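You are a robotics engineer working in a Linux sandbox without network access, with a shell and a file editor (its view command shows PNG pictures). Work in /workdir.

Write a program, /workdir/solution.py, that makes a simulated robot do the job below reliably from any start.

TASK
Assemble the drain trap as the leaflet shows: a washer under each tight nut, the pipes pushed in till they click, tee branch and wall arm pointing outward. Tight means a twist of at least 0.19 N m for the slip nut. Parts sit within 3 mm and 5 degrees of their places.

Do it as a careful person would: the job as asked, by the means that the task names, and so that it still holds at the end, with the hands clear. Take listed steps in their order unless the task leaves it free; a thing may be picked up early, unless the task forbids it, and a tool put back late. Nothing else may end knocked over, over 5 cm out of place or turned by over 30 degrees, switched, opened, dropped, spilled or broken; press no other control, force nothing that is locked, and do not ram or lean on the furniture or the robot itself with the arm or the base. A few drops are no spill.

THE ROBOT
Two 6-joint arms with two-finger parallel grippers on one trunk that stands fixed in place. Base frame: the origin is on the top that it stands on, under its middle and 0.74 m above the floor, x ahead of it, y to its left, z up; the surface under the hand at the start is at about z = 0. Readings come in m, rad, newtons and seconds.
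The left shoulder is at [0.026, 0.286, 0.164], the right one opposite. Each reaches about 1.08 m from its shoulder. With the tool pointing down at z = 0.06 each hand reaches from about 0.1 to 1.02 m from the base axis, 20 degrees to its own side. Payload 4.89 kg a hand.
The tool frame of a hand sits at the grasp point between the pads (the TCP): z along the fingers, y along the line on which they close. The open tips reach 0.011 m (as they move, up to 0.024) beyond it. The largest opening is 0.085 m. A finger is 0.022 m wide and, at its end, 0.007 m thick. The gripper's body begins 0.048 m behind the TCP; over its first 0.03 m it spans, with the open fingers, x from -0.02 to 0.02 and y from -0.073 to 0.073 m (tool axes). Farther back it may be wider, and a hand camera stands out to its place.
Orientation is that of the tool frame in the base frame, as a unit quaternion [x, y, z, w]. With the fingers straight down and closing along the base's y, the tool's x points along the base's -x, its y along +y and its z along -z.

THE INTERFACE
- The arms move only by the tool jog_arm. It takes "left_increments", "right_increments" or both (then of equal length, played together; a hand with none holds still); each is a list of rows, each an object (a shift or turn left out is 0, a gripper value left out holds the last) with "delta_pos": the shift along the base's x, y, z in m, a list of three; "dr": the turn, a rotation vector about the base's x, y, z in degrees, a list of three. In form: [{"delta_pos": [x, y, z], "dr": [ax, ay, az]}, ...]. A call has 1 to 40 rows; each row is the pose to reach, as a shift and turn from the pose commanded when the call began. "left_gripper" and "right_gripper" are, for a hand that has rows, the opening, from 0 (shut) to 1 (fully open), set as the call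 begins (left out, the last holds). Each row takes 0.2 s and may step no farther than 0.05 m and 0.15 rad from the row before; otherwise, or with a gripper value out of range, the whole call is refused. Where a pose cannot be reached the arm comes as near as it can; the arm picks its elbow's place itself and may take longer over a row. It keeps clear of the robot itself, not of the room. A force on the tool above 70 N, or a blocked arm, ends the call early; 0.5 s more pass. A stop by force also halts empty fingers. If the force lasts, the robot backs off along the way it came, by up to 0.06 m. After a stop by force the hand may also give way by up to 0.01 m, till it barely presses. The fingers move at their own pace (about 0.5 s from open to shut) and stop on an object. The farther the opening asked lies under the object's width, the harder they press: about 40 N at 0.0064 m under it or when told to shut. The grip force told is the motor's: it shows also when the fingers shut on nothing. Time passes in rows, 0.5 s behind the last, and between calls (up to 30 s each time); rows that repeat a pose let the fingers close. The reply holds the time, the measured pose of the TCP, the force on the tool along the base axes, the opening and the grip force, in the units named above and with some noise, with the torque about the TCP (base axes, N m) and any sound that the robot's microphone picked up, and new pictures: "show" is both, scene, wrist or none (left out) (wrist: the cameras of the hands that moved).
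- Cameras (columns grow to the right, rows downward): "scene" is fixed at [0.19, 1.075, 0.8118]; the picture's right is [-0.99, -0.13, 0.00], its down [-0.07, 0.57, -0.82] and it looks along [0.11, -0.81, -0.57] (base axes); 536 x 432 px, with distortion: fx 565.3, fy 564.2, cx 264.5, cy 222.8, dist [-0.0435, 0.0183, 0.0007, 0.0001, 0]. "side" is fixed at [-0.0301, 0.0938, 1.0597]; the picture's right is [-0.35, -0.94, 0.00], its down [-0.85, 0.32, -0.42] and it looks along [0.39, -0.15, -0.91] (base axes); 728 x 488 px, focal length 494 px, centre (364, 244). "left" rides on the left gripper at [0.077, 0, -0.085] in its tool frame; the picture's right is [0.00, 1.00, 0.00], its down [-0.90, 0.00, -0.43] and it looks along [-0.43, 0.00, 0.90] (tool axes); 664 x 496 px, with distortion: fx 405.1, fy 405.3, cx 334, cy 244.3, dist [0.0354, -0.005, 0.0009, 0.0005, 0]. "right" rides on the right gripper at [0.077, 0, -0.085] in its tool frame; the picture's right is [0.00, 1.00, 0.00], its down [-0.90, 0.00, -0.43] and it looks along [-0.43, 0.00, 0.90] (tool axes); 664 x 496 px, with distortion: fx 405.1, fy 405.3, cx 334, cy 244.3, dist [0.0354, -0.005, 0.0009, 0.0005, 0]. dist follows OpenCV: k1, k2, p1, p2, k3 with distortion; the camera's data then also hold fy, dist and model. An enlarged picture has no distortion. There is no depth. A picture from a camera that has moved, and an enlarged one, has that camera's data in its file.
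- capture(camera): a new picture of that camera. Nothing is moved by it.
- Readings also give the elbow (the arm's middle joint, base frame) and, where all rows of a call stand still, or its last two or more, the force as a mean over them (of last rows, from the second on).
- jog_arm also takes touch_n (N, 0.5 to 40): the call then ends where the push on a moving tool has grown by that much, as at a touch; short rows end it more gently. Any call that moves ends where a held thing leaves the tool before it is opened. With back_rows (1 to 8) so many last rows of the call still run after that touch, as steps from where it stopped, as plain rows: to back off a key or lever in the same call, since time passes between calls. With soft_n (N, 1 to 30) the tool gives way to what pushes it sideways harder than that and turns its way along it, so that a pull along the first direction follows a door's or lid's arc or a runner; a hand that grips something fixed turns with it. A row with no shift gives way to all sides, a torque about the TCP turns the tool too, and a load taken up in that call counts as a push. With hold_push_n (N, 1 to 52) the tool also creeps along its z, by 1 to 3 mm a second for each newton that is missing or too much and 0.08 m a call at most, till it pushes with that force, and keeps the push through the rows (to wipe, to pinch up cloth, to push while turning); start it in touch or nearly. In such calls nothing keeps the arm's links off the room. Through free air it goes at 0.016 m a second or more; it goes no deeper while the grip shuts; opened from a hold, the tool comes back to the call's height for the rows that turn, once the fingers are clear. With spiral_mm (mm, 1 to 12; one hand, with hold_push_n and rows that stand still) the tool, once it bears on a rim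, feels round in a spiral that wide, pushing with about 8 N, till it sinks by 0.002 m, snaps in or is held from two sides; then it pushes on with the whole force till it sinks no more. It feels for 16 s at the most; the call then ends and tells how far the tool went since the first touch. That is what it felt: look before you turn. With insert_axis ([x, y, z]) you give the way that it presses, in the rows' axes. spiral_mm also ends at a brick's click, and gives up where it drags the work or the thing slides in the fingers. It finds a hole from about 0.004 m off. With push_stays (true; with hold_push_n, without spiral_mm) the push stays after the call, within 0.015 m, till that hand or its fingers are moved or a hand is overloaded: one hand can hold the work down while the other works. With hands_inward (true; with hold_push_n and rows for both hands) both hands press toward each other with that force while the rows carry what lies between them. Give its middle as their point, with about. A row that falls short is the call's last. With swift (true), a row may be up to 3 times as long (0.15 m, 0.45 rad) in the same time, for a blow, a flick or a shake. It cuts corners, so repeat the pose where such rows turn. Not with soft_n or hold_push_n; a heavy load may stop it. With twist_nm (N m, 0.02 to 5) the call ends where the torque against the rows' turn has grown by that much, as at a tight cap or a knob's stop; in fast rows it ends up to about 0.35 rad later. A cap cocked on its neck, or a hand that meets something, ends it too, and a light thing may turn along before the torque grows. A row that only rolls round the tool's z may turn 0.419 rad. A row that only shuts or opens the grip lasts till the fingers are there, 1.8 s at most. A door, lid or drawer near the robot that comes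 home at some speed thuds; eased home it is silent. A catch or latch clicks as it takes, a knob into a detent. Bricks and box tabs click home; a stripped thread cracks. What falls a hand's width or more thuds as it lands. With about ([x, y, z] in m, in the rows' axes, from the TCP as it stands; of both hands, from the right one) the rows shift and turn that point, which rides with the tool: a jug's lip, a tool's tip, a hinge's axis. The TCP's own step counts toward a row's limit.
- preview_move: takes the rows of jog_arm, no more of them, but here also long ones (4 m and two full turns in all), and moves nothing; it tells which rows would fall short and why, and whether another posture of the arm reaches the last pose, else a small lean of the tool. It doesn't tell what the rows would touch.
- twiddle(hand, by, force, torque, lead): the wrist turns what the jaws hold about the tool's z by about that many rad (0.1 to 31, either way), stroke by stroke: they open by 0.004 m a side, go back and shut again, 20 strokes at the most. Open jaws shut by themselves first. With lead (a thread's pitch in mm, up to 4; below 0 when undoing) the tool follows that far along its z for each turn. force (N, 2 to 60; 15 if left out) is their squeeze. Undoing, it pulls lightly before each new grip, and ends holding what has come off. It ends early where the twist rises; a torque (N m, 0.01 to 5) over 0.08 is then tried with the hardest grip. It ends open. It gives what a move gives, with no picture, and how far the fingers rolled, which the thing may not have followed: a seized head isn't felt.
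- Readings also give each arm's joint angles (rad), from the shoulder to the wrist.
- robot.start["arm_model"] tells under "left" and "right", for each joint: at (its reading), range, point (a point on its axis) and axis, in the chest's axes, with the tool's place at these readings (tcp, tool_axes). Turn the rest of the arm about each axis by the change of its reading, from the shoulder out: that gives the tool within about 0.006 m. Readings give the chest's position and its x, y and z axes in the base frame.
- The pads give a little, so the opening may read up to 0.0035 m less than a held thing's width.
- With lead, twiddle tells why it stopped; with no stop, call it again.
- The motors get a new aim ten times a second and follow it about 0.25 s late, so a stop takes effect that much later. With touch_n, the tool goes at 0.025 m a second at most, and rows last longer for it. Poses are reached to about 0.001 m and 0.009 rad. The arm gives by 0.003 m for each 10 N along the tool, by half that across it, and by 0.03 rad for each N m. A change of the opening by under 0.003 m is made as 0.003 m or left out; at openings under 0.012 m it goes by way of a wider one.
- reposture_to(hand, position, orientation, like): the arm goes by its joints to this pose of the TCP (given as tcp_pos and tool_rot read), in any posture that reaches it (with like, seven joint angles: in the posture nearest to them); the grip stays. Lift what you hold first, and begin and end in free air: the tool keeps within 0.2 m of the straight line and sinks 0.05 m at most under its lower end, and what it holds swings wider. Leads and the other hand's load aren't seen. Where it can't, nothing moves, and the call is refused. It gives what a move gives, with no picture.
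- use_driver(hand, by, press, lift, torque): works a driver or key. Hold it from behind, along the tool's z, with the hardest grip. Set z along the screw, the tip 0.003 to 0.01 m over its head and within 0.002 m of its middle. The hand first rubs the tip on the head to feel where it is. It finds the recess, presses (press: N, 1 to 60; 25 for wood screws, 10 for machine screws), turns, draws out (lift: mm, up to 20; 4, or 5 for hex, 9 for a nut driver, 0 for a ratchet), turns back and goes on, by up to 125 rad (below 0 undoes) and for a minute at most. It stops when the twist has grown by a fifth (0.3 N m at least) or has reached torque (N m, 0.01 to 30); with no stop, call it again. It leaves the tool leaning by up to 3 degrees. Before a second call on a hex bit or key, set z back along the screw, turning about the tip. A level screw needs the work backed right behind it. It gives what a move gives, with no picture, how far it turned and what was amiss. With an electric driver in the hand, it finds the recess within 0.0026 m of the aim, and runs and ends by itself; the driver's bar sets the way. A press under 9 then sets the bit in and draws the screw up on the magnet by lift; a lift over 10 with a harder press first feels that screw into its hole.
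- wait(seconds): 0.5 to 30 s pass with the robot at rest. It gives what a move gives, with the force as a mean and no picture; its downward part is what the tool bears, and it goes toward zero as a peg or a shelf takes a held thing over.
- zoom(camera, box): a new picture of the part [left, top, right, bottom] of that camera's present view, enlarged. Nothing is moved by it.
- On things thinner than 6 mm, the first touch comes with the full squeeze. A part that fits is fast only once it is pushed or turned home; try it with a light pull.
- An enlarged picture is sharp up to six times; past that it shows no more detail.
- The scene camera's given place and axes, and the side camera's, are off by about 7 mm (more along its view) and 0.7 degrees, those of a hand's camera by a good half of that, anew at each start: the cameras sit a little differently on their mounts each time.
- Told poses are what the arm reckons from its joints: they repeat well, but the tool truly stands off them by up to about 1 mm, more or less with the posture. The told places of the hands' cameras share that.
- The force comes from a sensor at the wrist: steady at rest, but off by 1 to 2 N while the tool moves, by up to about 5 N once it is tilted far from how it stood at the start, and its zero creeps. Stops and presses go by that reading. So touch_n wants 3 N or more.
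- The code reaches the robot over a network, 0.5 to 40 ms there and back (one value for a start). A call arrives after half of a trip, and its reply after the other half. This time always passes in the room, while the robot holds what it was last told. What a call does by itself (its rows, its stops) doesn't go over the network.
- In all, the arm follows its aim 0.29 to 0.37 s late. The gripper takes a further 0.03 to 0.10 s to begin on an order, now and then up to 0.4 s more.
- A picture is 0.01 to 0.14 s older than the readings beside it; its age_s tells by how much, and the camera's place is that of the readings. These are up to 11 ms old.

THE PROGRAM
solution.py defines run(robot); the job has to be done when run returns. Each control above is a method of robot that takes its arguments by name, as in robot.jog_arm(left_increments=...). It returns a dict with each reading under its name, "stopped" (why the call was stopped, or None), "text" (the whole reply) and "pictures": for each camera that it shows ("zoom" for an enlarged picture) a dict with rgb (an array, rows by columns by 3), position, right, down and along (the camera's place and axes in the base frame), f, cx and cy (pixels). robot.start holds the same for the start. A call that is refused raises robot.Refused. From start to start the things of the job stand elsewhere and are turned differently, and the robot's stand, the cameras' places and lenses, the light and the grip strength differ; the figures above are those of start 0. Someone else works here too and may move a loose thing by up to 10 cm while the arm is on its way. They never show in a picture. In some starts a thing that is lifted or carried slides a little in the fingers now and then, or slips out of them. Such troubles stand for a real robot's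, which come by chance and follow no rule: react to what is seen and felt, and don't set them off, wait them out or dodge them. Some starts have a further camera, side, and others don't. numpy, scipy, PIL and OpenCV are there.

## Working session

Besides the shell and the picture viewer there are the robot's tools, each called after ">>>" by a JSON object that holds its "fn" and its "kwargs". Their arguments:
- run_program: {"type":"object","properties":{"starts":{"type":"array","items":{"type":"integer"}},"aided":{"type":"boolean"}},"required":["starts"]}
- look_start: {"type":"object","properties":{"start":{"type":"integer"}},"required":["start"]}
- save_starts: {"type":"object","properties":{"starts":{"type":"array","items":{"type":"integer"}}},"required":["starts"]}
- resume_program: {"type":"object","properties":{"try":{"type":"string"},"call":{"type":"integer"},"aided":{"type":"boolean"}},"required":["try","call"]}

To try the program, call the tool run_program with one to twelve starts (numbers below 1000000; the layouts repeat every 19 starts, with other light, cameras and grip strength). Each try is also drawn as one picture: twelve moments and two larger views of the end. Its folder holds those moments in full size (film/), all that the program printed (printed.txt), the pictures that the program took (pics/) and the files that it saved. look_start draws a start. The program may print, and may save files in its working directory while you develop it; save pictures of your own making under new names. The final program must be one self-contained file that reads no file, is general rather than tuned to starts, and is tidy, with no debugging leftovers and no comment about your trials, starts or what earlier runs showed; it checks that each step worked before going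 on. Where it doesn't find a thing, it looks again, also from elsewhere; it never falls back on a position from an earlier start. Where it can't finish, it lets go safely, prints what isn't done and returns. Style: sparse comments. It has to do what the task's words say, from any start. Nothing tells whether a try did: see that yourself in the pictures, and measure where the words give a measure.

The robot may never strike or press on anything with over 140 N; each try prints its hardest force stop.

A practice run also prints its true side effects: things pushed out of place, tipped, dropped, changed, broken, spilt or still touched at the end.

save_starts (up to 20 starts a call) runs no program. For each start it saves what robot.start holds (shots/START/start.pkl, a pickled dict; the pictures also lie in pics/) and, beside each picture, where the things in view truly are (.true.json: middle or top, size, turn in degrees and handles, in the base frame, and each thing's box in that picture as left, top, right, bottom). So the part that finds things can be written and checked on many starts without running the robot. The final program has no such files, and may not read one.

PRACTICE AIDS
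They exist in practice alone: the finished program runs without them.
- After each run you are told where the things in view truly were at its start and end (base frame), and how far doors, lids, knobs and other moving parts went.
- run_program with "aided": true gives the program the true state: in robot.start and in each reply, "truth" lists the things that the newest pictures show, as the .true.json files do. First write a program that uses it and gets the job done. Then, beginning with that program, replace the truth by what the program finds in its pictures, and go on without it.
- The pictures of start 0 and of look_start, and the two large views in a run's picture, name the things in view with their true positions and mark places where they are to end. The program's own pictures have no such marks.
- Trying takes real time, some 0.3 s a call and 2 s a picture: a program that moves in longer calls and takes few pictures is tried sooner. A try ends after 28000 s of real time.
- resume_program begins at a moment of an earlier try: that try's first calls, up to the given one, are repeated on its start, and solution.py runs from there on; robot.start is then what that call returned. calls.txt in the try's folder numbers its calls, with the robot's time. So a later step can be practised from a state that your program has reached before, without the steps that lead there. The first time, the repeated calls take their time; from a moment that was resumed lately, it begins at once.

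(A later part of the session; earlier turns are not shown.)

```bash
cd /workdir && ls runs | tail -8 && ls runs/057_start216 && wc -l runs/057_start216/log.txt && head -c 9000 runs/057_start216/log.txt
```

```text
056_start213
056_start214
057_start215
057_start216
057_start217
057_start218
057_start219
057_start230
calls.txt
film
film.png
log.txt
pics
printed.txt
solution.py
410 runs/057_start216/log.txt
== parking the other arm t0 real 0
== finding the trap t2 real 3
 board found [186.2 -18.6 118. ] y49.3 t0.0 s0.50
 cal [218.5 -18.6 228.2] y-0.0 l[-0.1 25.1] [187.6 -20.7 124. ] y49.2 t0.0 s0.84
 cal [184.3 -22.8 204.2] y70.0 l[-0.  -0.2] [187.4 -20.4 124.2] y49.4 t0.0 s0.76
 cal [198.7 -25.6 310.4] y-29.9 l[10.  17.4] [186.6 -20.5 124.2] y49.3 t0.0 s0.83
 cal [185.7 -21.9 204.3] y-89.9 l[4.9 0.1] [184.8 -19.5 124.1] y49.3 t0.0 s0.83
 cal [224.9  27.1 259.6] y-129.9 l[-7.5  6.6] [186.3 -17.7 123.9] y49.4 t0.0 s0.85
 cal [170.3 -15.8 212.7] y-190.0 l[ -2.5 -15. ] [185.7 -17.9 124.2] y49.3 t0.0 s0.79
calibrated [ 2.5 -2.   4.6] [-0.14, -0.32, 0.23] [186.2 -19.4 119.6] y49.0 t0.0 s0.00 share 0.80
 label -1 [304.5 -92.1 170.7] y-200.8 l[2.8 7.5] [41.7 37.5 11.4]
trap [186.2 -19.4 119.6] y49.0 t0.0 s0.00
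     ? washer [239.9 323.7  13.3] y-0.0 t0.0 s0.62 [240.8 323.5  14.8] y-0.0 t0.0 s0.93
     ? washer [241.9 178.3  13.3] y0.0 t0.0 s0.65 [241.7 179.2  14.8] y0.0 t0.0 s0.96
     ? washer [241.2 250.6  13.9] y-0.0 t0.0 s0.56 [241.3 251.3  15.3] y-0.0 t0.0 s0.91
     ? slip nut [340.  164.7  26.4] y-0.0 t0.0 s0.57 [339.9 163.7  23. ] y0.0 t0.0 s0.68
     ? slip nut [244.  249.   22.1] y0.0 t0.0 s0.30 [244.6 251.5  21.6] y0.0 t0.0 s0.31
     ? slip nut [240.8 320.1  22. ] y0.0 t0.0 s0.29 [243.6 320.3  20.6] y0.0 t0.0 s0.32
     ? slip nut [340.  270.3  26.4] y-0.0 t0.0 s0.29 [338.7 270.   26.8] y-0.0 t0.0 s0.26
     ? tee [334.5 271.9 116.6] y90.5 t0.0 s0.69 [334.4 271.8 116. ] y90.4 t0.0 s0.87
     ? tailpiece [334.6 182.1  90. ] y-0.0 t0.0 s0.42 [334.9 181.8  90.7] y-0.0 t0.0 s0.97
     ? tailpiece [256.2 251.5  86.5] y0.0 t0.0 s0.38 [254.8 254.4  86.1] y0.0 t0.0 s0.34
     ? tailpiece [332.7 274.2  90.3] y-0.0 t0.0 s0.31 [334.3 274.8  89.7] y-0.0 t0.0 s0.35
     ? slip nut [339.1 219.6  26.1] y-0.0 t0.0 s0.54 [339.1 220.5  23.2] y-0.0 t0.0 s0.60
     ? slip nut [ 231.4 -234.7   26.2] y0.0 t0.0 s0.52 [ 230.9 -235.9   24.4] y0.0 t0.0 s0.85
     ? slip nut [242.7 241.3  22. ] y0.0 t0.0 s0.38 [243.7 240.6  22.1] y0.0 t0.0 s0.44
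     ? slip nut [245.4 174.4  23.5] y0.0 t0.0 s0.32 [245.2 171.2  21.3] y0.0 t0.0 s0.32
     ? tailpiece [ 245.8 -191.2   90.7] y0.0 t0.0 s0.38 [ 246.1 -190.1   92. ] y0.0 t0.0 s0.85
     ? slip nut [ 230.6 -234.1   26.3] y-0.0 t0.0 s0.44 [ 229.9 -234.4   23.7] y-0.0 t0.0 s0.91
     ? slip nut [ 219.4 -312.4   23.6] y-0.0 t0.0 s0.38 [ 219.6 -313.3   23.6] y-0.0 t0.0 s0.81
     ? slip nut [ 209.6 -390.7   25.2] y-0.0 t0.0 s0.38 [ 209.5 -392.    24. ] y-0.0 t0.0 s0.87
     ? wall arm [ 306.6 -377.8  100.8] y82.5 t0.0 s0.63 [ 306.8 -375.9   98.5] y82.6 t0.0 s0.50
     ? wall arm [ 322.8 -253.5  100.6] y-97.4 t0.0 s0.96 [ 322.7 -254.5   98.2] y-97.4 t0.0 s0.96
     ? wall arm [ 306.6 -377.8  100.8] y82.5 t0.0 s0.63 [ 306.8 -376.1   98.6] y82.5 t0.0 s0.55
     ? tailpiece [ 244.6 -237.9   89.3] y-0.0 t0.0 s0.48 [ 245.5 -238.9   92.1] y-0.0 t0.0 s0.97
     ? tailpiece [ 235.3 -302.7   86.9] y0.0 t0.0 s0.43 [ 236.9 -303.    91.5] y0.0 t0.0 s0.82
     ? tailpiece [ 227.3 -367.1   89. ] y-0.0 t0.0 s0.39 [ 228.6 -367.2   91.8] y-0.0 t0.0 s0.81
     ? slip nut [ 220.3 -313.4   25. ] y-0.0 t0.0 s0.52 [ 220.8 -313.3   23.2] y-0.0 t0.0 s0.98
     ? wall arm [ 175.9 -146.6   92.4] y49.1 t0.0 s0.43 [ 174.7 -147.9   91.4] y49.0 t0.0 s0.43
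     ? wall arm [259.3 -51.1  93.4] y-131.0 t0.0 s0.31 [262.9 -53.8  92.8] y-131.0 t0.0 s0.39
     ? tailpiece [ 227.9 -240.7   93.8] y-0.0 t0.0 s0.43 [ 228.3 -240.4   92.1] y-0.0 t0.0 s1.00
     ? tailpiece [ 219.1 -304.3   88.9] y-0.0 t0.0 s0.48 [ 220.  -304.5   91.7] y-0.0 t0.0 s1.00
     ? tailpiece [ 211.3 -367.7   94.5] y-0.0 t0.0 s0.47 [ 211.6 -368.4   92.4] y-0.0 t0.0 s0.93
     ? slip nut [361.6 222.4  23.4] y0.0 t0.0 s0.54 [361.8 222.7  22.6] y0.0 t0.0 s0.57
     ? wall arm [322.9 168.1  94.4] y37.5 t0.0 s0.35 [323.3 169.   94.4] y37.8 t0.0 s0.26
     ? wall arm [ 518.1 -199.7   93.9] y127.4 t0.0 s0.28 [ 518.1 -199.9   94.2] y127.4 t0.0 s0.21
     ? tailpiece [ 228.9 -193.2   90. ] y0.0 t0.0 s0.40 [ 229.2 -191.2   91.9] y0.0 t0.0 s0.83
     ? slip nut [362.3 165.1  23.5] y0.0 t0.0 s0.53 [362.6 165.5  22.5] y0.0 t0.0 s0.64
     ? slip nut [370.2 272.9  24.2] y-0.0 t0.0 s0.29 [371.8 272.9  25. ] y-0.0 t0.0 s0.27
     ? slip nut [241.2 248.1  22.7] y0.0 t0.0 s0.32 [239.4 251.   22.8] y0.0 t0.0 s0.28
     ? slip nut [340.1 178.2  24.8] y-0.0 t0.0 s0.32 [338.3 179.9  23.2] y-0.0 t0.0 s0.55
     ? tailpiece [238.4 309.5  87.9] y0.0 t0.0 s0.32 [236.  307.7  88. ] y0.0 t0.0 s0.30
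     ? tailpiece [236.7 249.   87.4] y0.0 t0.0 s0.29 [236.  250.5  86.7] y0.0 t0.0 s0.31
     ? tailpiece [347.7 273.9  90.7] y-0.0 t0.0 s0.34 [345.7 274.2  90.6] y-0.0 t0.0 s0.35
     ? tailpiece [317.5 191.9  91.5] y-0.0 t0.0 s0.41 [316.  192.8  91.1] y-0.0 t0.0 s0.48
   wall arm [ 322.7 -254.5   98.2] y-97.4 t0.0 s0.96 0.95
   washer [241.3 251.3  15.3] y-0.0 t0.0 s0.91 0.86
   washer [241.7 179.2  14.8] y0.0 t0.0 s0.96 0.79
   tee [334.4 271.8 116. ] y90.4 t0.0 s0.87 0.68
   washer [240.8 323.5  14.8] y-0.0 t0.0 s0.93 0.57
   slip nut [ 220.8 -313.3   23.2] y-0.0 t0.0 s0.98 0.46
   tailpiece [ 245.5 -238.9   92.1] y-0.0 t0.0 s0.97 0.46
   slip nut [ 209.5 -392.    24. ] y-0.0 t0.0 s0.87 0.38
   slip nut [338.3 179.9  23.2] y-0.0 t0.0 s0.55 0.32
== washer on A t100 real 165
take washer [241.3 179.1 151.3] y-59.7 l[0.2 0. ] part [242.  179.4  15.2] y0.0 t0.0 s0.96
take washer [241.9 179.4  31.9] y-60.3 l[0.2 0. ] part [242.3 179.5  15. ] y0.0 t0.0 s0.98
 closed [241.9 179.4  32.2] y-60.3 l[0.2 0. ] 44.0 [-0.7 -0.1  1.9] 33.9
 seat [ 184.8 -103.9  166.5] y-60.3 l[0.2 0. ] [155.9 -54.1 119.7] y-0.0 t0.0 s0.88 change [-0.1  0.1  0.1]
 held [ 185.2 -104.2  148.4] y0.0 t1.2 s0.92 change [-0.4  0.2  0.9]
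 held [155.5 -53.2 143.5] y0.1 t0.0 s0.91 change [ 0.4  0.  -0.6]
  gap [ 0.1 -0.3  0.2] [-0.1 -0.4  1. ] True
  gap [ 0.1 -0.3  0.2] [-0.1 -0.4  1. ] True
  gap [ 0.1 -0.3  0.2] [-0.1 -0.4  1. ] True
 placed [156.1 -54.5 125.3] y0.0 t0.8 s0.92 off [ 0.2 -0.5 -0.5]
== nut on A t144 real 181
take slip nut [338.2 180.4 159.5] y-45.0 l[-0.1 -0.1] part [338.1 179.   23.4] y-0.0 t0.0 s0.48
TROUBLE t148 the slip nut is not to be found
  glance slip nut 1 [338.3 179.9  23.2] y-0.0 t0.0 s0.55 -> [341.8 173.1  45.2] y-143.6 t15.6 s0.53
  examined slip nut [342.4 184.7  46.9] y72.0 t44.7 s0.35
  glance slip nut 1 [340.2 164.6  25.9] y-0.0 t0.0 s0.55 -> [340.1 164.1  19.9] y16.8 t16.2 s0.56
  glance slip nut 1 [241.2 319.7  22.1] y0.0 t0.0 s0.30 -> [233.6 330.1 -32.3] y166.3 t6.3 s0.14
  glance slip nut 1 [336.5 179.7  23. ] y0.0 t0.0 s0.30 -> [340.  163.8  19.2] y95.2 t15.8 s0.53
  examined slip nut [335.9 158.  -13.2] y-20.0 t104.7 s0.31
  glance slip nut 1 [339.2 219.4  26.4] y-0.0 t0.0 s0.55 -> [339.1 219.8  23.9] y84.8 t1.5 s0.48
  glance slip nut 1 [188.8  18.8  24.2] y-0.0 t0.0 s0.36 -> [208.2  15.3  71.3] y-6.7 t32.8 s0.48
  examined slip nut [204.4   8.   60.1] y-80.0 t75.0 s0.27
  examined slip nut [325.9 222.    9.5] y-179.9 t89.4 s0.31
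  glance slip nut 1 [93.6 13.6 24.2] y-0.0 t0.0 s0.38 -> [108.1  -0.2  42.1] y-146.0 t90.0 s0.36
  glance slip nut 1 [361.4 222.5  23.3] y-0.0 t0.0 s0.56 -> [360.8 221.4  24.8] y59.1 t0.6 s0.44
  glance slip nut 1 [242.7 243.   24.6] y0.0 t0.0 s0.29 -> [243.3 272.8 -22.7] y80.0 t9.7 s0.11
  glance slip nut 1 [338.1 186.8  27.7] y-0.0 t0.0 s0.36 -> [343.8 193.9   5. ] y-72.9 t120.6 s0.38
  glance slip nut 1 [361.9 165.1  23.9] y0.0 t0.0 s0.51 -> [361.3 165.9  25.2] y-20.6 t1.0 s0.47
  glance slip nut 1 [238.7 253.   21.4] y0.0 t0.0 s0.30 -> [243.8 251.4 -17.3] y-119.3 t16.0 s0.07
  glance slip nut 1 [371.3 272.   23.5] y0.0 t0.0 s0.34 -> [361.3 271.9  51.7] y-66.3 t25.3 s0.43
  glance slip nut 1 [340.2 178.4  24.4] y-0.0 t0.0 s0.31 -> [364.4 164.   17. ] y-43.5 t2.5 s0.44
  glance slip nut 1 [469.2  96.8  24. ] y-0.0 t0.0 s0.35 -> [482.4  88.8   0.1] y-0.3 t23.4 s0.14
  examined slip nut [358.  162.7  10.5] y173.3 t75.0 s0.30
  examined slip nut [361.5 232.8  -6. ] y33.3 t104.7 s0.30
  examined slip nut [384.  155.   -5.4] y0.1 t89.9 s0.30
  examined slip nut [364.  268.5  53.8] y162.0 t134.6 s0.27
  examined slip nut [339.2 178.6  22.2] y0.0 t0.7 s0.34
TROUBLE t356 the slip nut is not to be found
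  glance slip nut 1 [156.  -54.2 134.6] y-131.0 t0.0 s0.00 -> [158.7 -60.8  91.1] y-20.0 t13.2 s0.38
  glance slip nut 1 [339.8 164.4  25.3] y-0.0 t0.0 s0.55 -> [339.5 163.9  19.4] y0.6 t15.7 s0.55
  glance slip nut 1 [240.8 319.7  21.7] y0.0 t0.0 s0.29 -> [236.5 325.6 -22.2] y155.6 t15.4 s0.14
  examined slip nut [336.6 159.2 -17.6] y-20.0 t104.7 s0.30
  glance slip nut 1 [337.6 243.8  28. ] y0.0 t0.0 s0.00 -> [339.3 222.7  18.1] y-93.5 t59.9 s0.43
  glance slip nut 1 [339.1 219.7  26.7] y-0.0 t0.0 s0.55 -> [339.2 222.4  20.9] y84.5 t1.2 s0.50
  glance slip nut 1 [241.1 243.1  19.9] y0.0 t0.0 s0.28 -> [236.4 271.9 -21.1] y94.7 t5.2 s0.15
  glance slip nut 1 [188.7  18.5  23.3] y0.0 t0.0 s0.33 -> [193.6  17.4  34.9] y-13.5 t34.6 s0.37
  examined slip nut [345.1 222.6  27.7] y-126.7 t105.1 s0.27
 
```

```bash
cd /workdir && wc -l src/* && cat src/g_eyes.py
```

```text
   160 src/a_core.py
   160 src/b_arm.py
   353 src/c_fit.py
   125 src/d_shapes.py
     4 src/dev.py
   174 src/e_find.py
   194 src/f_scene.py
   244 src/g_eyes.py
   387 src/h_hand.py
   323 src/i_job.py
  2124 total


def doubtful_last(sightings):
    doubtful = []
    for part in sightings:
        if part.share > 0.45:
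            yield part
        elif part.share > 0.3:
            doubtful.append(part)
    yield from sorted(doubtful, key=lambda part: -part.share)[:4]


class Eyes:
    """Finds the trap and the parts with the working hand's camera."""

    def __init__(self, scene):
        self.scene, self.arm = scene, scene.arm
        self.before = {}

    def survey(self, places=(0.25, 0.0, -0.27), yaws=(-170, 0)):
        """Pictures of the bench, one after the other, each with the name of its view."""
        for yaw in yaws:
            for y in places:
                try:
                    self.scene.look(vec(0.24 if yaw else 0.29, y, 0), 0.4, 15, yaw + np.array([0, -20, 20, 45]), 1.0)
                except Trouble:
                    continue
                yield (yaw, y), self.arm.picture()
            places = places[::-1]

    def find_board(self):
        for _, pic in self.survey((-0.03, 0.2, -0.25), (0, -170)):
            for board in guess_board(pic):
                board = locate([pic], board, self.scene.assembly(), span=(8, 8, 0), turn=(0, 0, 4))
                note(' board found', show(board))  #DEV
                if board.share > 0.3:
                    return board
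        raise Trouble('the trap is not to be seen')

    def calibrate(self):
        """Works out how the camera sits on the hand, and where the trap is, from views of its sockets."""
        trap, seen = self.scene.trap, []
        for yaw, distance, pitch in ((0, 0.22, 25), (90, 0.19, 0), (-30, 0.3, 20),
                                     (-90, 0.19, 5), (-130, 0.26, -10), (-190, 0.2, 15)):
            try:
                self.scene.look(trap.p, distance, pitch, yaw + np.array([0, -20, 20, -40]))
            except Trouble:
                continue
            pic = self.arm.zoom(trap.p, 0.085)
            found = locate([pic], Thing(BARE_TRAP, trap.p, trap.R), span=(18, 18, 6), turn=(0, 0, 3))
            note(' cal', show(self.arm.pose), show(found))  #DEV
            if found.share > 0.45:
                seen.append((pic, (found.p - pic.p) @ pic.R, wrap(found.yaw - trap.yaw)))
        if len(seen) < 4:
            raise Trouble('the sockets are not to be seen')
        spread = np.array([0.004, 0.004, 0.005, 0.007, 0.007, 0.007, 0.02, 0.02, 0.001, 3.0])

        def model(x):
            x = x * spread
            for pic, _, _ in seen:
                pic.correct(x[:6])
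            return [(pic, Thing(BARE_TRAP, trap.p + x[6:9], rz(trap.yaw + x[9])), ()) for pic, _, _ in seen]

        def misses(x):
            rows = [np.append(((thing.p - pic.p) @ pic.R - at) / vec(0.4, 0.4, 1.5) / MM, x[9] * spread[9] - turn)
                    for (pic, thing, _), (_, at, turn) in zip(model(x), seen)]
            return np.concatenate([x] + rows)

        fit = Fit(model, 10, x=least_squares(misses, np.zeros(10), loss='soft_l1').x)
        note('calibrated', fit.x[:3] * spread[:3] * 1e3, np.degrees(fit.x[3:6] * spread[3:6]).round(2).tolist(), show(model(fit.x)[0][1]), 'share %.2f' % fit.share)  #DEV
        if fit.share < 0.45:
            raise Trouble('the views of the sockets do not agree')
        self.arm.mount[:] = fit.x[:6] * spread[:6]
        self.scene.trap = model(fit.x)[0][1]

    def label_on(self, side, turn):
        """Whether a grey label covers the middle of this long side of the board; None if the view does not tell."""
        trap, arm = self.scene.trap, self.arm
        face = trap.world([0, side * 0.075, -0.109])
        yaw = wrap(trap.yaw - side * 90 + 55) - 55 + turn
        try:
            self.scene.look(face, 0.28, -8, yaw + np.array([0, -20, 20, -40, 40]))
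        except Trouble:
            return None
        pic, warmth = arm.zoom(face, 0.09), []
        xs, zs = np.arange(-92, 93, 2.0), np.arange(-113, -104, 2.0)
        for grid in ((xs, [60 * side, 68 * side], [-100]),
                     (xs[abs(xs) > 79], [75 * side], zs), (xs[abs(xs) < 68], [75 * side], zs)):
            points = trap.world(np.stack(np.meshgrid(*grid), -1).reshape(-1, 3) * MM)
            clear = pic.shows(points)
            if clear.sum() < 20:
                return None
            warmth.append(np.median(sample(channels(pic), pic.project(points[clear])) @ WARMER))
        top, ends, middle = warmth
        note(' label', side, show(arm.pose), np.array(warmth) * 100)  #DEV
        if abs(top - ends) < 0.1 and (ends - middle > 0.15 or abs(ends - middle) < 0.07):
            return bool(ends - middle > 0.15)
        return None

    def orient_trap(self):
        """Seen from the board's label, socket A is the left one."""
        trap = self.scene.trap
        far = 1 if trap.R[0, 1] > 0 else -1
        for side, turn in ((far, 0), (-far, 0), (far, 30), (-far, -30)):
            labelled = self.label_on(side, turn)
            if labelled is not None:
                self.scene.trap = Thing(BARE_TRAP, trap.p, rz(trap.yaw + 180 * (labelled == (side > 0))))
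                return
        raise Trouble('the label of the board is not to be seen')

    def list_parts(self):
        """Looks the bench over for the parts as they are laid out. Each must show in two views."""
        scene, seen = self.scene, []
        sockets = [scene.trap.world([x, 0, z]) for x in (-0.046, 0.046) for z in (-0.03, 0)]
        for view, pic in self.survey():
            self.before[view] = pic
            for part in (part for kind in KINDS for part in rough_parts(pic, kind)):
                sure = [other.p for other in seen if other.kind is part.kind and other.share > 0.85]
                if not any(in_line(pic.p, p, part.p) for p in sockets) and all(flat(p - part.p) > 0.015 for p in sure):
                    seen.append(self.measure(part, (3, 3, 3), (0, 0, 3 * part.kind.keyed)))
                    note('     ?', part.kind.name, show(part), show(seen[-1]))  #DEV

        def second_best(part):
            return sorted([0, 0] + [locate([pic], part, span=(3, 3, 3)).share for pic in self.before.values()])[-2]

        scene.loose = []
        supported = [(part, second_best(part)) for part in seen if part.share > 0.55]
        for part, support in sorted(supported, key=lambda pair: -pair[0].share - pair[1]):
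            apart = all(flat(other.p - part.p) > 0.04 for other in scene.loose)
            if support > 0.3 and apart and len(scene.listed(part.kind)) < part.kind.count:
                scene.loose.append(part)
                note('  ', part.kind.name, show(part), '%.2f' % support)  #DEV
        scene.homes = list(scene.loose)

    def glance(self, guesses, reach):
        """How a part would lie about there, by one enlarged picture; the distance to it stays uncertain."""
        first = guesses[0]
        pic = self.arm.zoom(first.middle, first.shape.size + reach)
        parts = [part for guess in guesses for part in rivals(pic, guess, reach)]
        part = likeliest([pic], [part.righted() for part in parts], (12, 12, 24), frame_of(pic.p - first.middle))
        part.ray = pic.p - part.middle
        part.share -= 0.2 * (part.bottom < -0.025)
        note('  glance', part.kind.name, len(guesses), show(first), '->', show(part))  #DEV
        return part

    def examine(self, part):
        """The whole pose of a part, from two close views."""
        pics = []
        for pitch, turns in ((25, (0, -30, 30, -60, 60, -100, 100, -140, 140)),
                             (5, (-90, 90, -60, 60, -130, 130, 180, -180, 0))):
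            self.scene.look(part.middle, 0.17 + part.shape.size, pitch, self.arm.aim.yaw + np.array(turns))
            pics.append(self.arm.zoom(part.middle, part.shape.size + 0.03))
        if part.kind.is_pipe:
            guesses, ray = rivals(pics[0], part, 0.03), pics[0].p - part.middle
        else:
            guesses, ray = tilts(part), part.ray
        part = likeliest(pics, guesses + [part], (3, 3, 21), frame_of(ray))
        note('  examined', part.kind.name, show(part))  #DEV
        return part

    def sightings(self, kind, hint):
        """Whatever may be an unlisted part of this kind: first where the hint has it, then all over the bench."""
        scene, reach = self.scene, 0.045 if kind.is_pipe else 0.024
        places = sorted((0.25, 0.0, -0.27), key=lambda y: abs(y - self.arm.aim.p[1]))
        if hint:
            with suppress(Trouble):
                scene.look(hint.middle, 0.28, 15)
                yield self.glance([hint], reach + 0.01)
        for view, pic in self.survey(places):
            known, parts = [part.middle for part in scene.listed(kind)], []
            known += [vec(*home.p[:2], HOLDER_TOP) for home in scene.homes if home.kind.is_pipe and not kind.is_pipe]
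            news = novelties(pic, self.before.get(view, pic), kind, scene.assembly())
            fallen = [lying_at(kind, pic.p, p, scene.columns()) for p in news]
            for guesses in fallen + [[part] for part in rough_parts(pic, kind)]:
                if not any(in_line(pic.p, p, guesses[0].middle) for p in known):
                    parts.append(self.glance(guesses, reach))
                    known += [guesses[0].middle] * int(parts[-1].share > 0.6)
            yield from sorted(parts, key=lambda part: -part.share)

    def search(self, kind, hint=None):
        """Lists anew a part that has slipped from the fingers or is not where it was."""
        scene, found, tried = self.scene, [], []
        for part in doubtful_last(self.sightings(kind, hint)):
            if any(norm(part.middle - p) < 0.006 for p in tried):
                continue
            tried.append(part.middle)
            with suppress(Trouble):
                part = self.examine(part)
                unlisted = all(norm(part.middle - other.middle) > 0.006 for other in scene.listed(kind))
                if unlisted and part.bottom > -0.008:
                    found.append(part)
            if found and found[-1].share > 0.56:
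                break
        if found and clearest(found).share > 0.45:
            scene.loose.append(clearest(found))

    def recheck_trap(self):
        scene, arm = self.scene, self.arm
        scene.look(scene.trap.p - 0.1 * UP, 0.36, 20)
        in_the_way = scene.assembly() + ([scene.held.on(arm.pose)] if scene.held else [])
        board = locate([arm.picture()], Thing(BOARD, scene.trap.p, scene.trap.R), in_the_way, (8, 8, 0), (0, 0, 4))
        note(' board', show(board))  #DEV
        if board.share < 0.7:
            try:
                board = self.find_board()
                note(' board anew', show(board))  #DEV
            except Trouble:
                if board.share < 0.4:
                    raise
        turn = wrap(2 * (board.yaw - scene.trap.yaw)) / 2
        if flat(board.p - scene.trap.p) > 2.5 * MM or abs(turn) > 1.2:
            scene.trap = Thing(BARE_TRAP, vec(*board.p[:2], scene.trap.p[2]), rz(scene.trap.yaw + turn))

    def measure(self, thing, span, turn=(0, 0, 0), axes=np.eye(3), others=()):
        pic = self.arm.zoom(thing.middle, thing.shape.size + (max(span) + 3) * MM)
        return locate([pic], thing, others, span, turn, axes)

    def measure_loose(self, part, span, turn):
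        """Measures a part that may have turned about its axis."""
        found = self.measure(part, span, turn)
        if not part.kind.keyed or found.share > 0.8:
            return found
        turned = [locate(found.pics, Thing(part.shape, part.p, part.R @ rz(a)), (), span, turn)
                  for a in range(-36, 37, 8)]
        return clearest([found] + [other for other in turned if other.share > found.share + 0.06])

    def measure_held(self, slack):
        """Looks how the part sits between the fingers; slack (mm) is how far it may have slid."""
        scene, pose = self.scene, self.arm.pose
        guess, y = scene.held.on(pose), pose.R[:, 1]
        axes = np.stack([unit(np.cross(y, UP)), y, unit(np.cross(np.cross(y, UP), y))], 1)
        part = self.measure(guess, (slack, 1.5, slack), (0.7, slack, 3 * guess.kind.keyed), axes)
        least = 0.45
        if part.share < 0.6 and slack > 5:
            pivot, rolls = pose.world([0, 0, 0.011]), (0, -15, 15) if guess.kind.keyed else (0,)
            swung = [Thing(guess.shape, pivot + R @ (guess.p - pivot), R @ guess.R @ rz(roll))
                     for R in (rot(y * np.radians(a)) for a in range(-90, 91, 9)) for roll in rolls]
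            best = clearest(locate(part.pics, other, (), (10, 1.5, 10), (0.7, 6, 6), axes) for other in swung)
            if best.share > part.share + 0.12:
                part, least = best, 0.6
        note(' held', show(part), 'change', (part.within(pose).p - scene.held.p) * 1e3)  #DEV
        if part.share > least:
            scene.held = part.within(pose)
        return part.share > least
```

```bash
cd /workdir && cat src/i_job.py
```

```text
class Seat:
    """One of the three sockets, in the trap's frame, and the way that a branch in it is to point."""

    def __init__(self, x, z, outward):
        self.p, self.outward = vec(x, 0, z) * MM, outward


class Job:
    def __init__(self, robot):
        self.arm, self.spare = Arm(robot, 'left'), Arm(robot, 'right')
        self.scene = Scene(self.arm)
        self.eyes = Eyes(self.scene)
        self.hand = Hand(self.eyes)
        self.bound_for = None

    def make_room(self):
        """One hand does the work; the other waits high up, out of its way."""
        for arm in (self.arm, self.spare):
            arm.go(arm.aim.at(max(arm.aim.p[2], 0.315)), Pose([0.46, arm.side * 0.3, 0.32]))
        self.spare.go(Pose([0.46, -0.15, 0.32]), Pose([0.29, 0.02, 0.32]), Pose([0.25, -0.02, 0.55]),
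                      Pose([0.25, -0.05, 0.78], 0, (30, -30)))

    def look_round(self):
        self.scene.trap = self.eyes.find_board()
        self.eyes.calibrate()
        self.eyes.orient_trap()
        note('trap', show(self.scene.trap))  #DEV
        self.eyes.list_parts()

    def end_of(self, kind, seat):
        trap = self.scene.trap
        return Thing(kind.shape, trap.world(seat.p + kind.rest * UP), rz(trap.yaw + seat.outward))

    def fetch(self, kind, seat):
        """Picks up a part of this kind, unless one is in the hand; one that lies on the trap or astray goes first."""
        scene = self.scene
        self.bound_for = self.end_of(kind, seat)
        if scene.held and scene.held.kind is not kind:
            self.hand.put_down()
        if not scene.held:
            if len(scene.listed(kind)) < kind.count:
                raise Missing(kind)
            parts = [part for part in scene.loose if part.kind is kind]
            in_the_way = [part for part in parts if norm(part.p - self.bound_for.p) < 0.045]
            astray = [part for part in parts if part.shape is kind.fallen]
            self.hand.pick(kind, in_the_way or astray or parts, self.bound_for)

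    def place(self, seat, yaws=None):
        """Sets the held part into its seat and lists it there; the fingers stay closed on it."""
        scene = self.scene
        end, yaw = self.hand.set_in(seat, yaws)
        scene.fitted.append(Thing(scene.held.kind.seated, end, rz(yaw)).within(scene.trap))
        scene.held = None

    def inspect(self, listed):
        """Lists a fitted part as it is seen now, and returns it."""
        scene, kind, expected = self.scene, listed.kind, listed.on(self.scene.trap)
        for turn in (0, 50, -100):
            if turn or self.arm.aim.sideways or flat(self.arm.aim.p - expected.p) > 0.06:
                yaws = self.arm.aim.yaw + turn + np.array([0, -30, 30, -70, 70, -120, 120])
                scene.look(expected.middle, 0.2, 15, yaws)
            part = self.eyes.measure_loose(expected, (4, 4, 7 if kind.is_pipe else 4), (3, 3, 3 * kind.keyed))
            note(' placed', show(part), 'off', (part.p - expected.p) * 1e3)  #DEV
            if part.share > 0.4:
                listed.p, listed.R = scene.trap.local(part.p), scene.trap.R.T @ part.R
                return part
        if listed.fast:
            raise Shifted()
        scene.fitted.remove(listed)
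        raise Missing(kind, expected)

    def unlist(self, listed):
        self.scene.fitted.remove(listed)
        self.scene.loose.append(Thing(listed.kind.shape, self.scene.trap.world(listed.p)))

    def put_on(self, kind, seat, slack):
        scene = self.scene
        if not scene.part_at(seat, kind):
            self.fetch(kind, seat)
            self.place(seat)
            self.hand.let_go()
        listed = scene.part_at(seat, kind)
        end = scene.trap.world(listed.p)
        part = self.inspect(listed)
        if flat(part.p - end) > 2 * MM or part.p[2] - end[2] > slack or part.tilt > 3.5:
            self.unlist(listed)
            raise Trouble(f'the {kind.name} does not sit right')

    def fit_washer(self, seat):
        self.put_on(WASHER, seat, 1.7 * MM)

    def come_onto(self, part, pose_at, opening):
        """Goes over a fitted part and down to pose_at(part, yaw), or to the first touch."""
        scene, arm, columns = self.scene, self.arm, self.scene.columns(part.p)
        poses = [pose_at(part, yaw) for yaw in range(-130, 0, 20)]
        yaw = scene.reach([(abs(pose.yaw + 70) / 20 + scene.cost(pose, opening, columns), [scene.lifted(pose), pose])
                           for pose in poses], opening)[1][1].yaw
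        part = self.eyes.measure(part, (6, 6, 4), (0, 0, 3 * part.kind.keyed))
        note(' onto', show(arm.pose), show(part))  #DEV
        if part.share < 0.4:
            raise Shifted()
        arm.go(pose_at(part, yaw).at(arm.aim.p[2]))
        arm.move(pose_at(part, yaw), step=0.003, touch_n=5)
        return part

    def come_round(self, nut):
        return self.come_onto(nut, lambda nut, yaw: grip_round(NUT, yaw).on(Thing(None, nut.p), yaw), NUT.opening)

    def is_tight(self):
        """Tries the nut between the open fingers with a small turn in the hardest grip."""
        arm = self.arm
        zero = arm.torque[2]
        arm.grip(NUT.width - 0.012)
        for _ in range(6):
            arm.jog([Pose(arm.aim.p, arm.aim.yaw - 1.5, arm.aim.lean)] * 3)
            note('  twist %.2f' % (arm.torque[2] - zero), arm.force, arm.width)  #DEV
            if arm.torque[2] - zero > 0.28:
                return True
        return False

    def fit_nut(self, seat):
        scene, arm = self.scene, self.arm
        if not scene.part_at(seat, WASHER):
            self.fit_washer(seat)
        if not (scene.part_at(seat, NUT) and scene.part_at(seat, NUT).fast):
            self.put_on(NUT, seat, 2.5 * MM)
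        listed = scene.part_at(seat, NUT)
        nut = self.come_round(listed.on(scene.trap))
        if arm.stopped:
            raise Shifted()
        listed.fast = True
        tight = any(arm.twiddle(8.0, 3.0) and self.is_tight() for _ in range(4))
        self.hand.let_go()
        listed.p = vec(*scene.trap.local(nut.p)[:2], seat.p[2] + NUT_TIGHT)
        nut = self.inspect(listed)
        rise = listed.p[2] - seat.p[2] - NUT_TIGHT
        if tight and rise < 2.2 * MM:
            return
        if rise > 3.5 * MM:
            self.come_round(nut)
            arm.twiddle(-8.0, -3.0)
            self.unlist(listed)
            self.hand.let_go()
        raise Trouble('the slip nut does not tighten')

    def push(self):
        """Pushes down, a little harder each time, until a click, or until the fingers slide."""
        arm = self.arm
        clicks, zero, loaded_at = arm.clicks, min(arm.force[2], 0), None
        for _ in range(30):
            arm.shift(-1.5 * MM * UP, step=0.001)
            note('  push', arm.pose.p * 1e3, arm.force)  #DEV
            if loaded_at is None and arm.force[2] - zero > 8:
                loaded_at = arm.pose.p[2]
            sliding = loaded_at is not None and loaded_at - arm.pose.p[2] > 0.007
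            if arm.clicks > clicks or arm.stopped or arm.force[2] - zero > 38 or sliding:
                break
        arm.move(arm.pose, step=0.004)
        return arm.clicks > clicks

    def press(self, part):
        """Presses a pipe home with the fingertips on its top."""
        kind = part.kind
        opening, along, top = (0.0, 0.006, 0.014) if kind is WALL_ARM else (kind.width - 0.014, 0.0, 0.0)

        def pose_at(part, yaw):
            return Pose(part.world([along, 0, top]) + (tip_reach(opening) - 0.002) * UP, yaw)

        self.come_onto(part, pose_at, opening)
        clicked = self.push()
        self.arm.go(self.arm.aim.moved(0.03 * UP), step=0.01)
        self.arm.grip(kind.opening)
        return clicked

    def take_aligned(self, listed, goal):
        """Takes a pipe that stands in its socket from the top, and turns it the way that it is to point.
        After more than a slight turn, the fingers let go for another look."""
        scene, arm, hand, kind = self.scene, self.arm, self.hand, listed.kind
        for _ in range(4):
            part = self.inspect(listed)
            ways = hand.ways_to_take(Thing(kind.seated, part.p, rz(part.yaw)), goal, np.inf)
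            part = hand.close_on([way for way in ways if way[3].on_top], kind)
            held, scene.held = scene.held, None
            if kind.keyed:
                arm.move(holding(held, Thing(None, part.p, goal.R), arm.aim.yaw), turn=0.04, twist_nm=0.5)
                listed.R = scene.trap.R.T @ held.on(arm.pose).R
                note(' turned', show(part), 'goal %.1f' % goal.yaw)  #DEV
            if not kind.keyed or abs(wrap(part.yaw - goal.yaw)) < 2.5:
                return
            hand.let_go()
        raise Trouble(f'the {kind.name} does not turn outward')

    def fit_pipe(self, kind, seat):
        """A pipe with a branch may have turned in the fingers, so it is let go and looked at before the push."""
        scene, hand, ready = self.scene, self.hand, False
        if kind.keyed and not scene.held:
            self.eyes.recheck_trap()
        goal = self.end_of(kind, seat)
        if not scene.part_at(seat, kind):
            self.fetch(kind, seat)
            offs = [(off, 2 * abs(off)) for off in (0, 8, -8)]
            offs += [(off, 17 + abs(off) / 8) for off in range(-120, 121, 15)]
            yaws = [(goal.yaw + off, cost / (1 + 4 * hand.grip.sideways)) for off, cost in offs]
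            self.place(seat, yaws if kind.keyed else None)
            ready = not (hand.grip.sideways or kind.keyed)
            if not ready:
                hand.let_go()
        listed = scene.part_at(seat, kind)
        if not listed.fast:
            if not ready:
                self.take_aligned(listed, goal)
            listed.fast = self.push()
            hand.let_go()
        part = self.inspect(listed)
        if not listed.fast and kind.keyed and abs(wrap(part.yaw - goal.yaw)) > 3.5:
            raise Trouble(f'the {kind.name} has turned in its socket')
        if not listed.fast or part.p[2] - goal.p[2] > 2.5 * MM:
            listed.fast |= self.press(part)
            part = self.inspect(listed)
        if part.p[2] - goal.p[2] > (2.5 if listed.fast else 0.8) * MM:
            raise Trouble(f'the {kind.name} does not click home')
        if kind.keyed and abs(wrap(part.yaw - goal.yaw)) > 5:
            print(f'Not done: the {kind.name} is fast in its socket but does not point straight outward.')

    def clear_overhang(self, seat):
        """Moves any part that the wall arm would hide from the hand to a place that another part has left."""
        scene, hand = self.scene, self.hand

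        def awkwardness(part):
            with scene.supposing(self.end_of(WALL_ARM, seat)):
                return min([way[0] for way in hand.ways_to_take(part)], default=np.inf)

        def first_hidden():
            return next((part for part in scene.loose if part.kind is not WALL_ARM and awkwardness(part) > 8), None)

        self.bound_for = None
        while part := scene.held or first_hidden():
            kind = part.kind
            note('hidden', kind.name)  #DEV
            homes = hand.vacant([TEE, TAILPIECE] if kind.is_pipe else [WASHER, NUT])
            costs = [awkwardness(Thing(kind.shape, vec(*home.p[:2], TRAY_FLOOR + kind.length))) for home in homes]
            if not scene.held:
                if min(costs, default=np.inf) > 8:
                    return
                hand.pick(kind, [part])
            hand.put_down(homes[int(np.argmin(costs))] if homes else None)

    def get_clear(self):
        """Lifts the hand over everything, with its fingers open unless they hold a part."""
        scene, arm = self.scene, self.arm
        arm.resume()
        if not self.hand.has_part() and (scene.held or scene.lifted(arm.aim).p[2] > arm.aim.p[2] + MM):
            self.hand.let_go()
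        scene.climb()

    def recover(self, trouble, again):
        """Gets the hand clear and finds out how things stand now."""
        scene = self.scene
        if scene.held and not self.hand.has_part():
            trouble = Missing(scene.held.kind)
        self.get_clear()
        if scene.held and (again or isinstance(trouble, Missing)):
            self.hand.put_down()
        if isinstance(trouble, Missing):
            self.arm.grip(FULL_OPEN)
            bound_for = self.bound_for if self.bound_for and self.bound_for.kind is trouble.kind else None
            self.eyes.search(trouble.kind, trouble.hint or bound_for)
        if isinstance(trouble, Shifted):
            self.eyes.recheck_trap()

    def attempt(self, step, *arguments):
        troubles = []
        while len(troubles) < 12:
            try:
                if troubles:
                    self.recover(troubles[-1], [str(trouble) for trouble in troubles[-2:-1]] == [str(troubles[-1])])
                return step(*arguments)
            except Trouble as trouble:
                note('TROUBLE t%.0f' % self.arm.reply['clock'], trouble)  #DEV
                troubles.append(trouble)
        raise troubles[-1]

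    def withdraw(self):
        """Sets down what is still in the hand, and lifts the hand clear."""
        scene, arm = self.scene, self.arm
        arm.resume()
        if self.hand.has_part():
            try:
                self.hand.put_down()
            except Trouble:
                arm.move(arm.aim.at(0.02), step=0.004, touch_n=4)
                self.hand.let_go()
        self.get_clear()
        scene.reach([(abs(yaw - arm.aim.yaw), [Pose([0.3, 0.2, 0.31], yaw)]) for yaw in range(-180, 91, 30)])


def run(robot):
    job = Job(robot)
    a, b, top = Seat(-46, 0, 180), Seat(46, 0, 0), Seat(-46, 86, 0)
    steps = [('parking the other arm', job.make_room), ('finding the trap', job.look_round),
             ('washer on A', job.fit_washer, a), ('nut on A', job.fit_nut, a),
             ('washer on B', job.fit_washer, b), ('nut on B', job.fit_nut, b),
             ('tee', job.fit_pipe, TEE, a),
             ('room for the wall arm', job.clear_overhang, b), ('wall arm', job.fit_pipe, WALL_ARM, b),
             ('washer on the tee', job.fit_washer, top), ('nut on the tee', job.fit_nut, top),
             ('tailpiece', job.fit_pipe, TAILPIECE, top)]
    t0 = time.time()  #DEV
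    try:
        while steps:
            note('== %s t%.0f real %.0f' % (steps[0][0], job.arm.reply['clock'], time.time() - t0))  #DEV
            job.attempt(*steps[0][1:])
            steps.pop(0)
    except Exception as trouble:
        print(f'Stopped: {trouble}. Not done: ' + ', '.join(step[0] for step in steps) + '.')
        import traceback; note(traceback.format_exc())  #DEV
    try:
        job.withdraw()
    except Exception as trouble:
        print(f'The hand is not back at its resting place: {trouble}.')
        import traceback; note(traceback.format_exc())  #DEV
    note('END', len(steps), 't%.0f real %.0f' % (job.arm.reply['clock'], time.time() - t0))  #DEV
```

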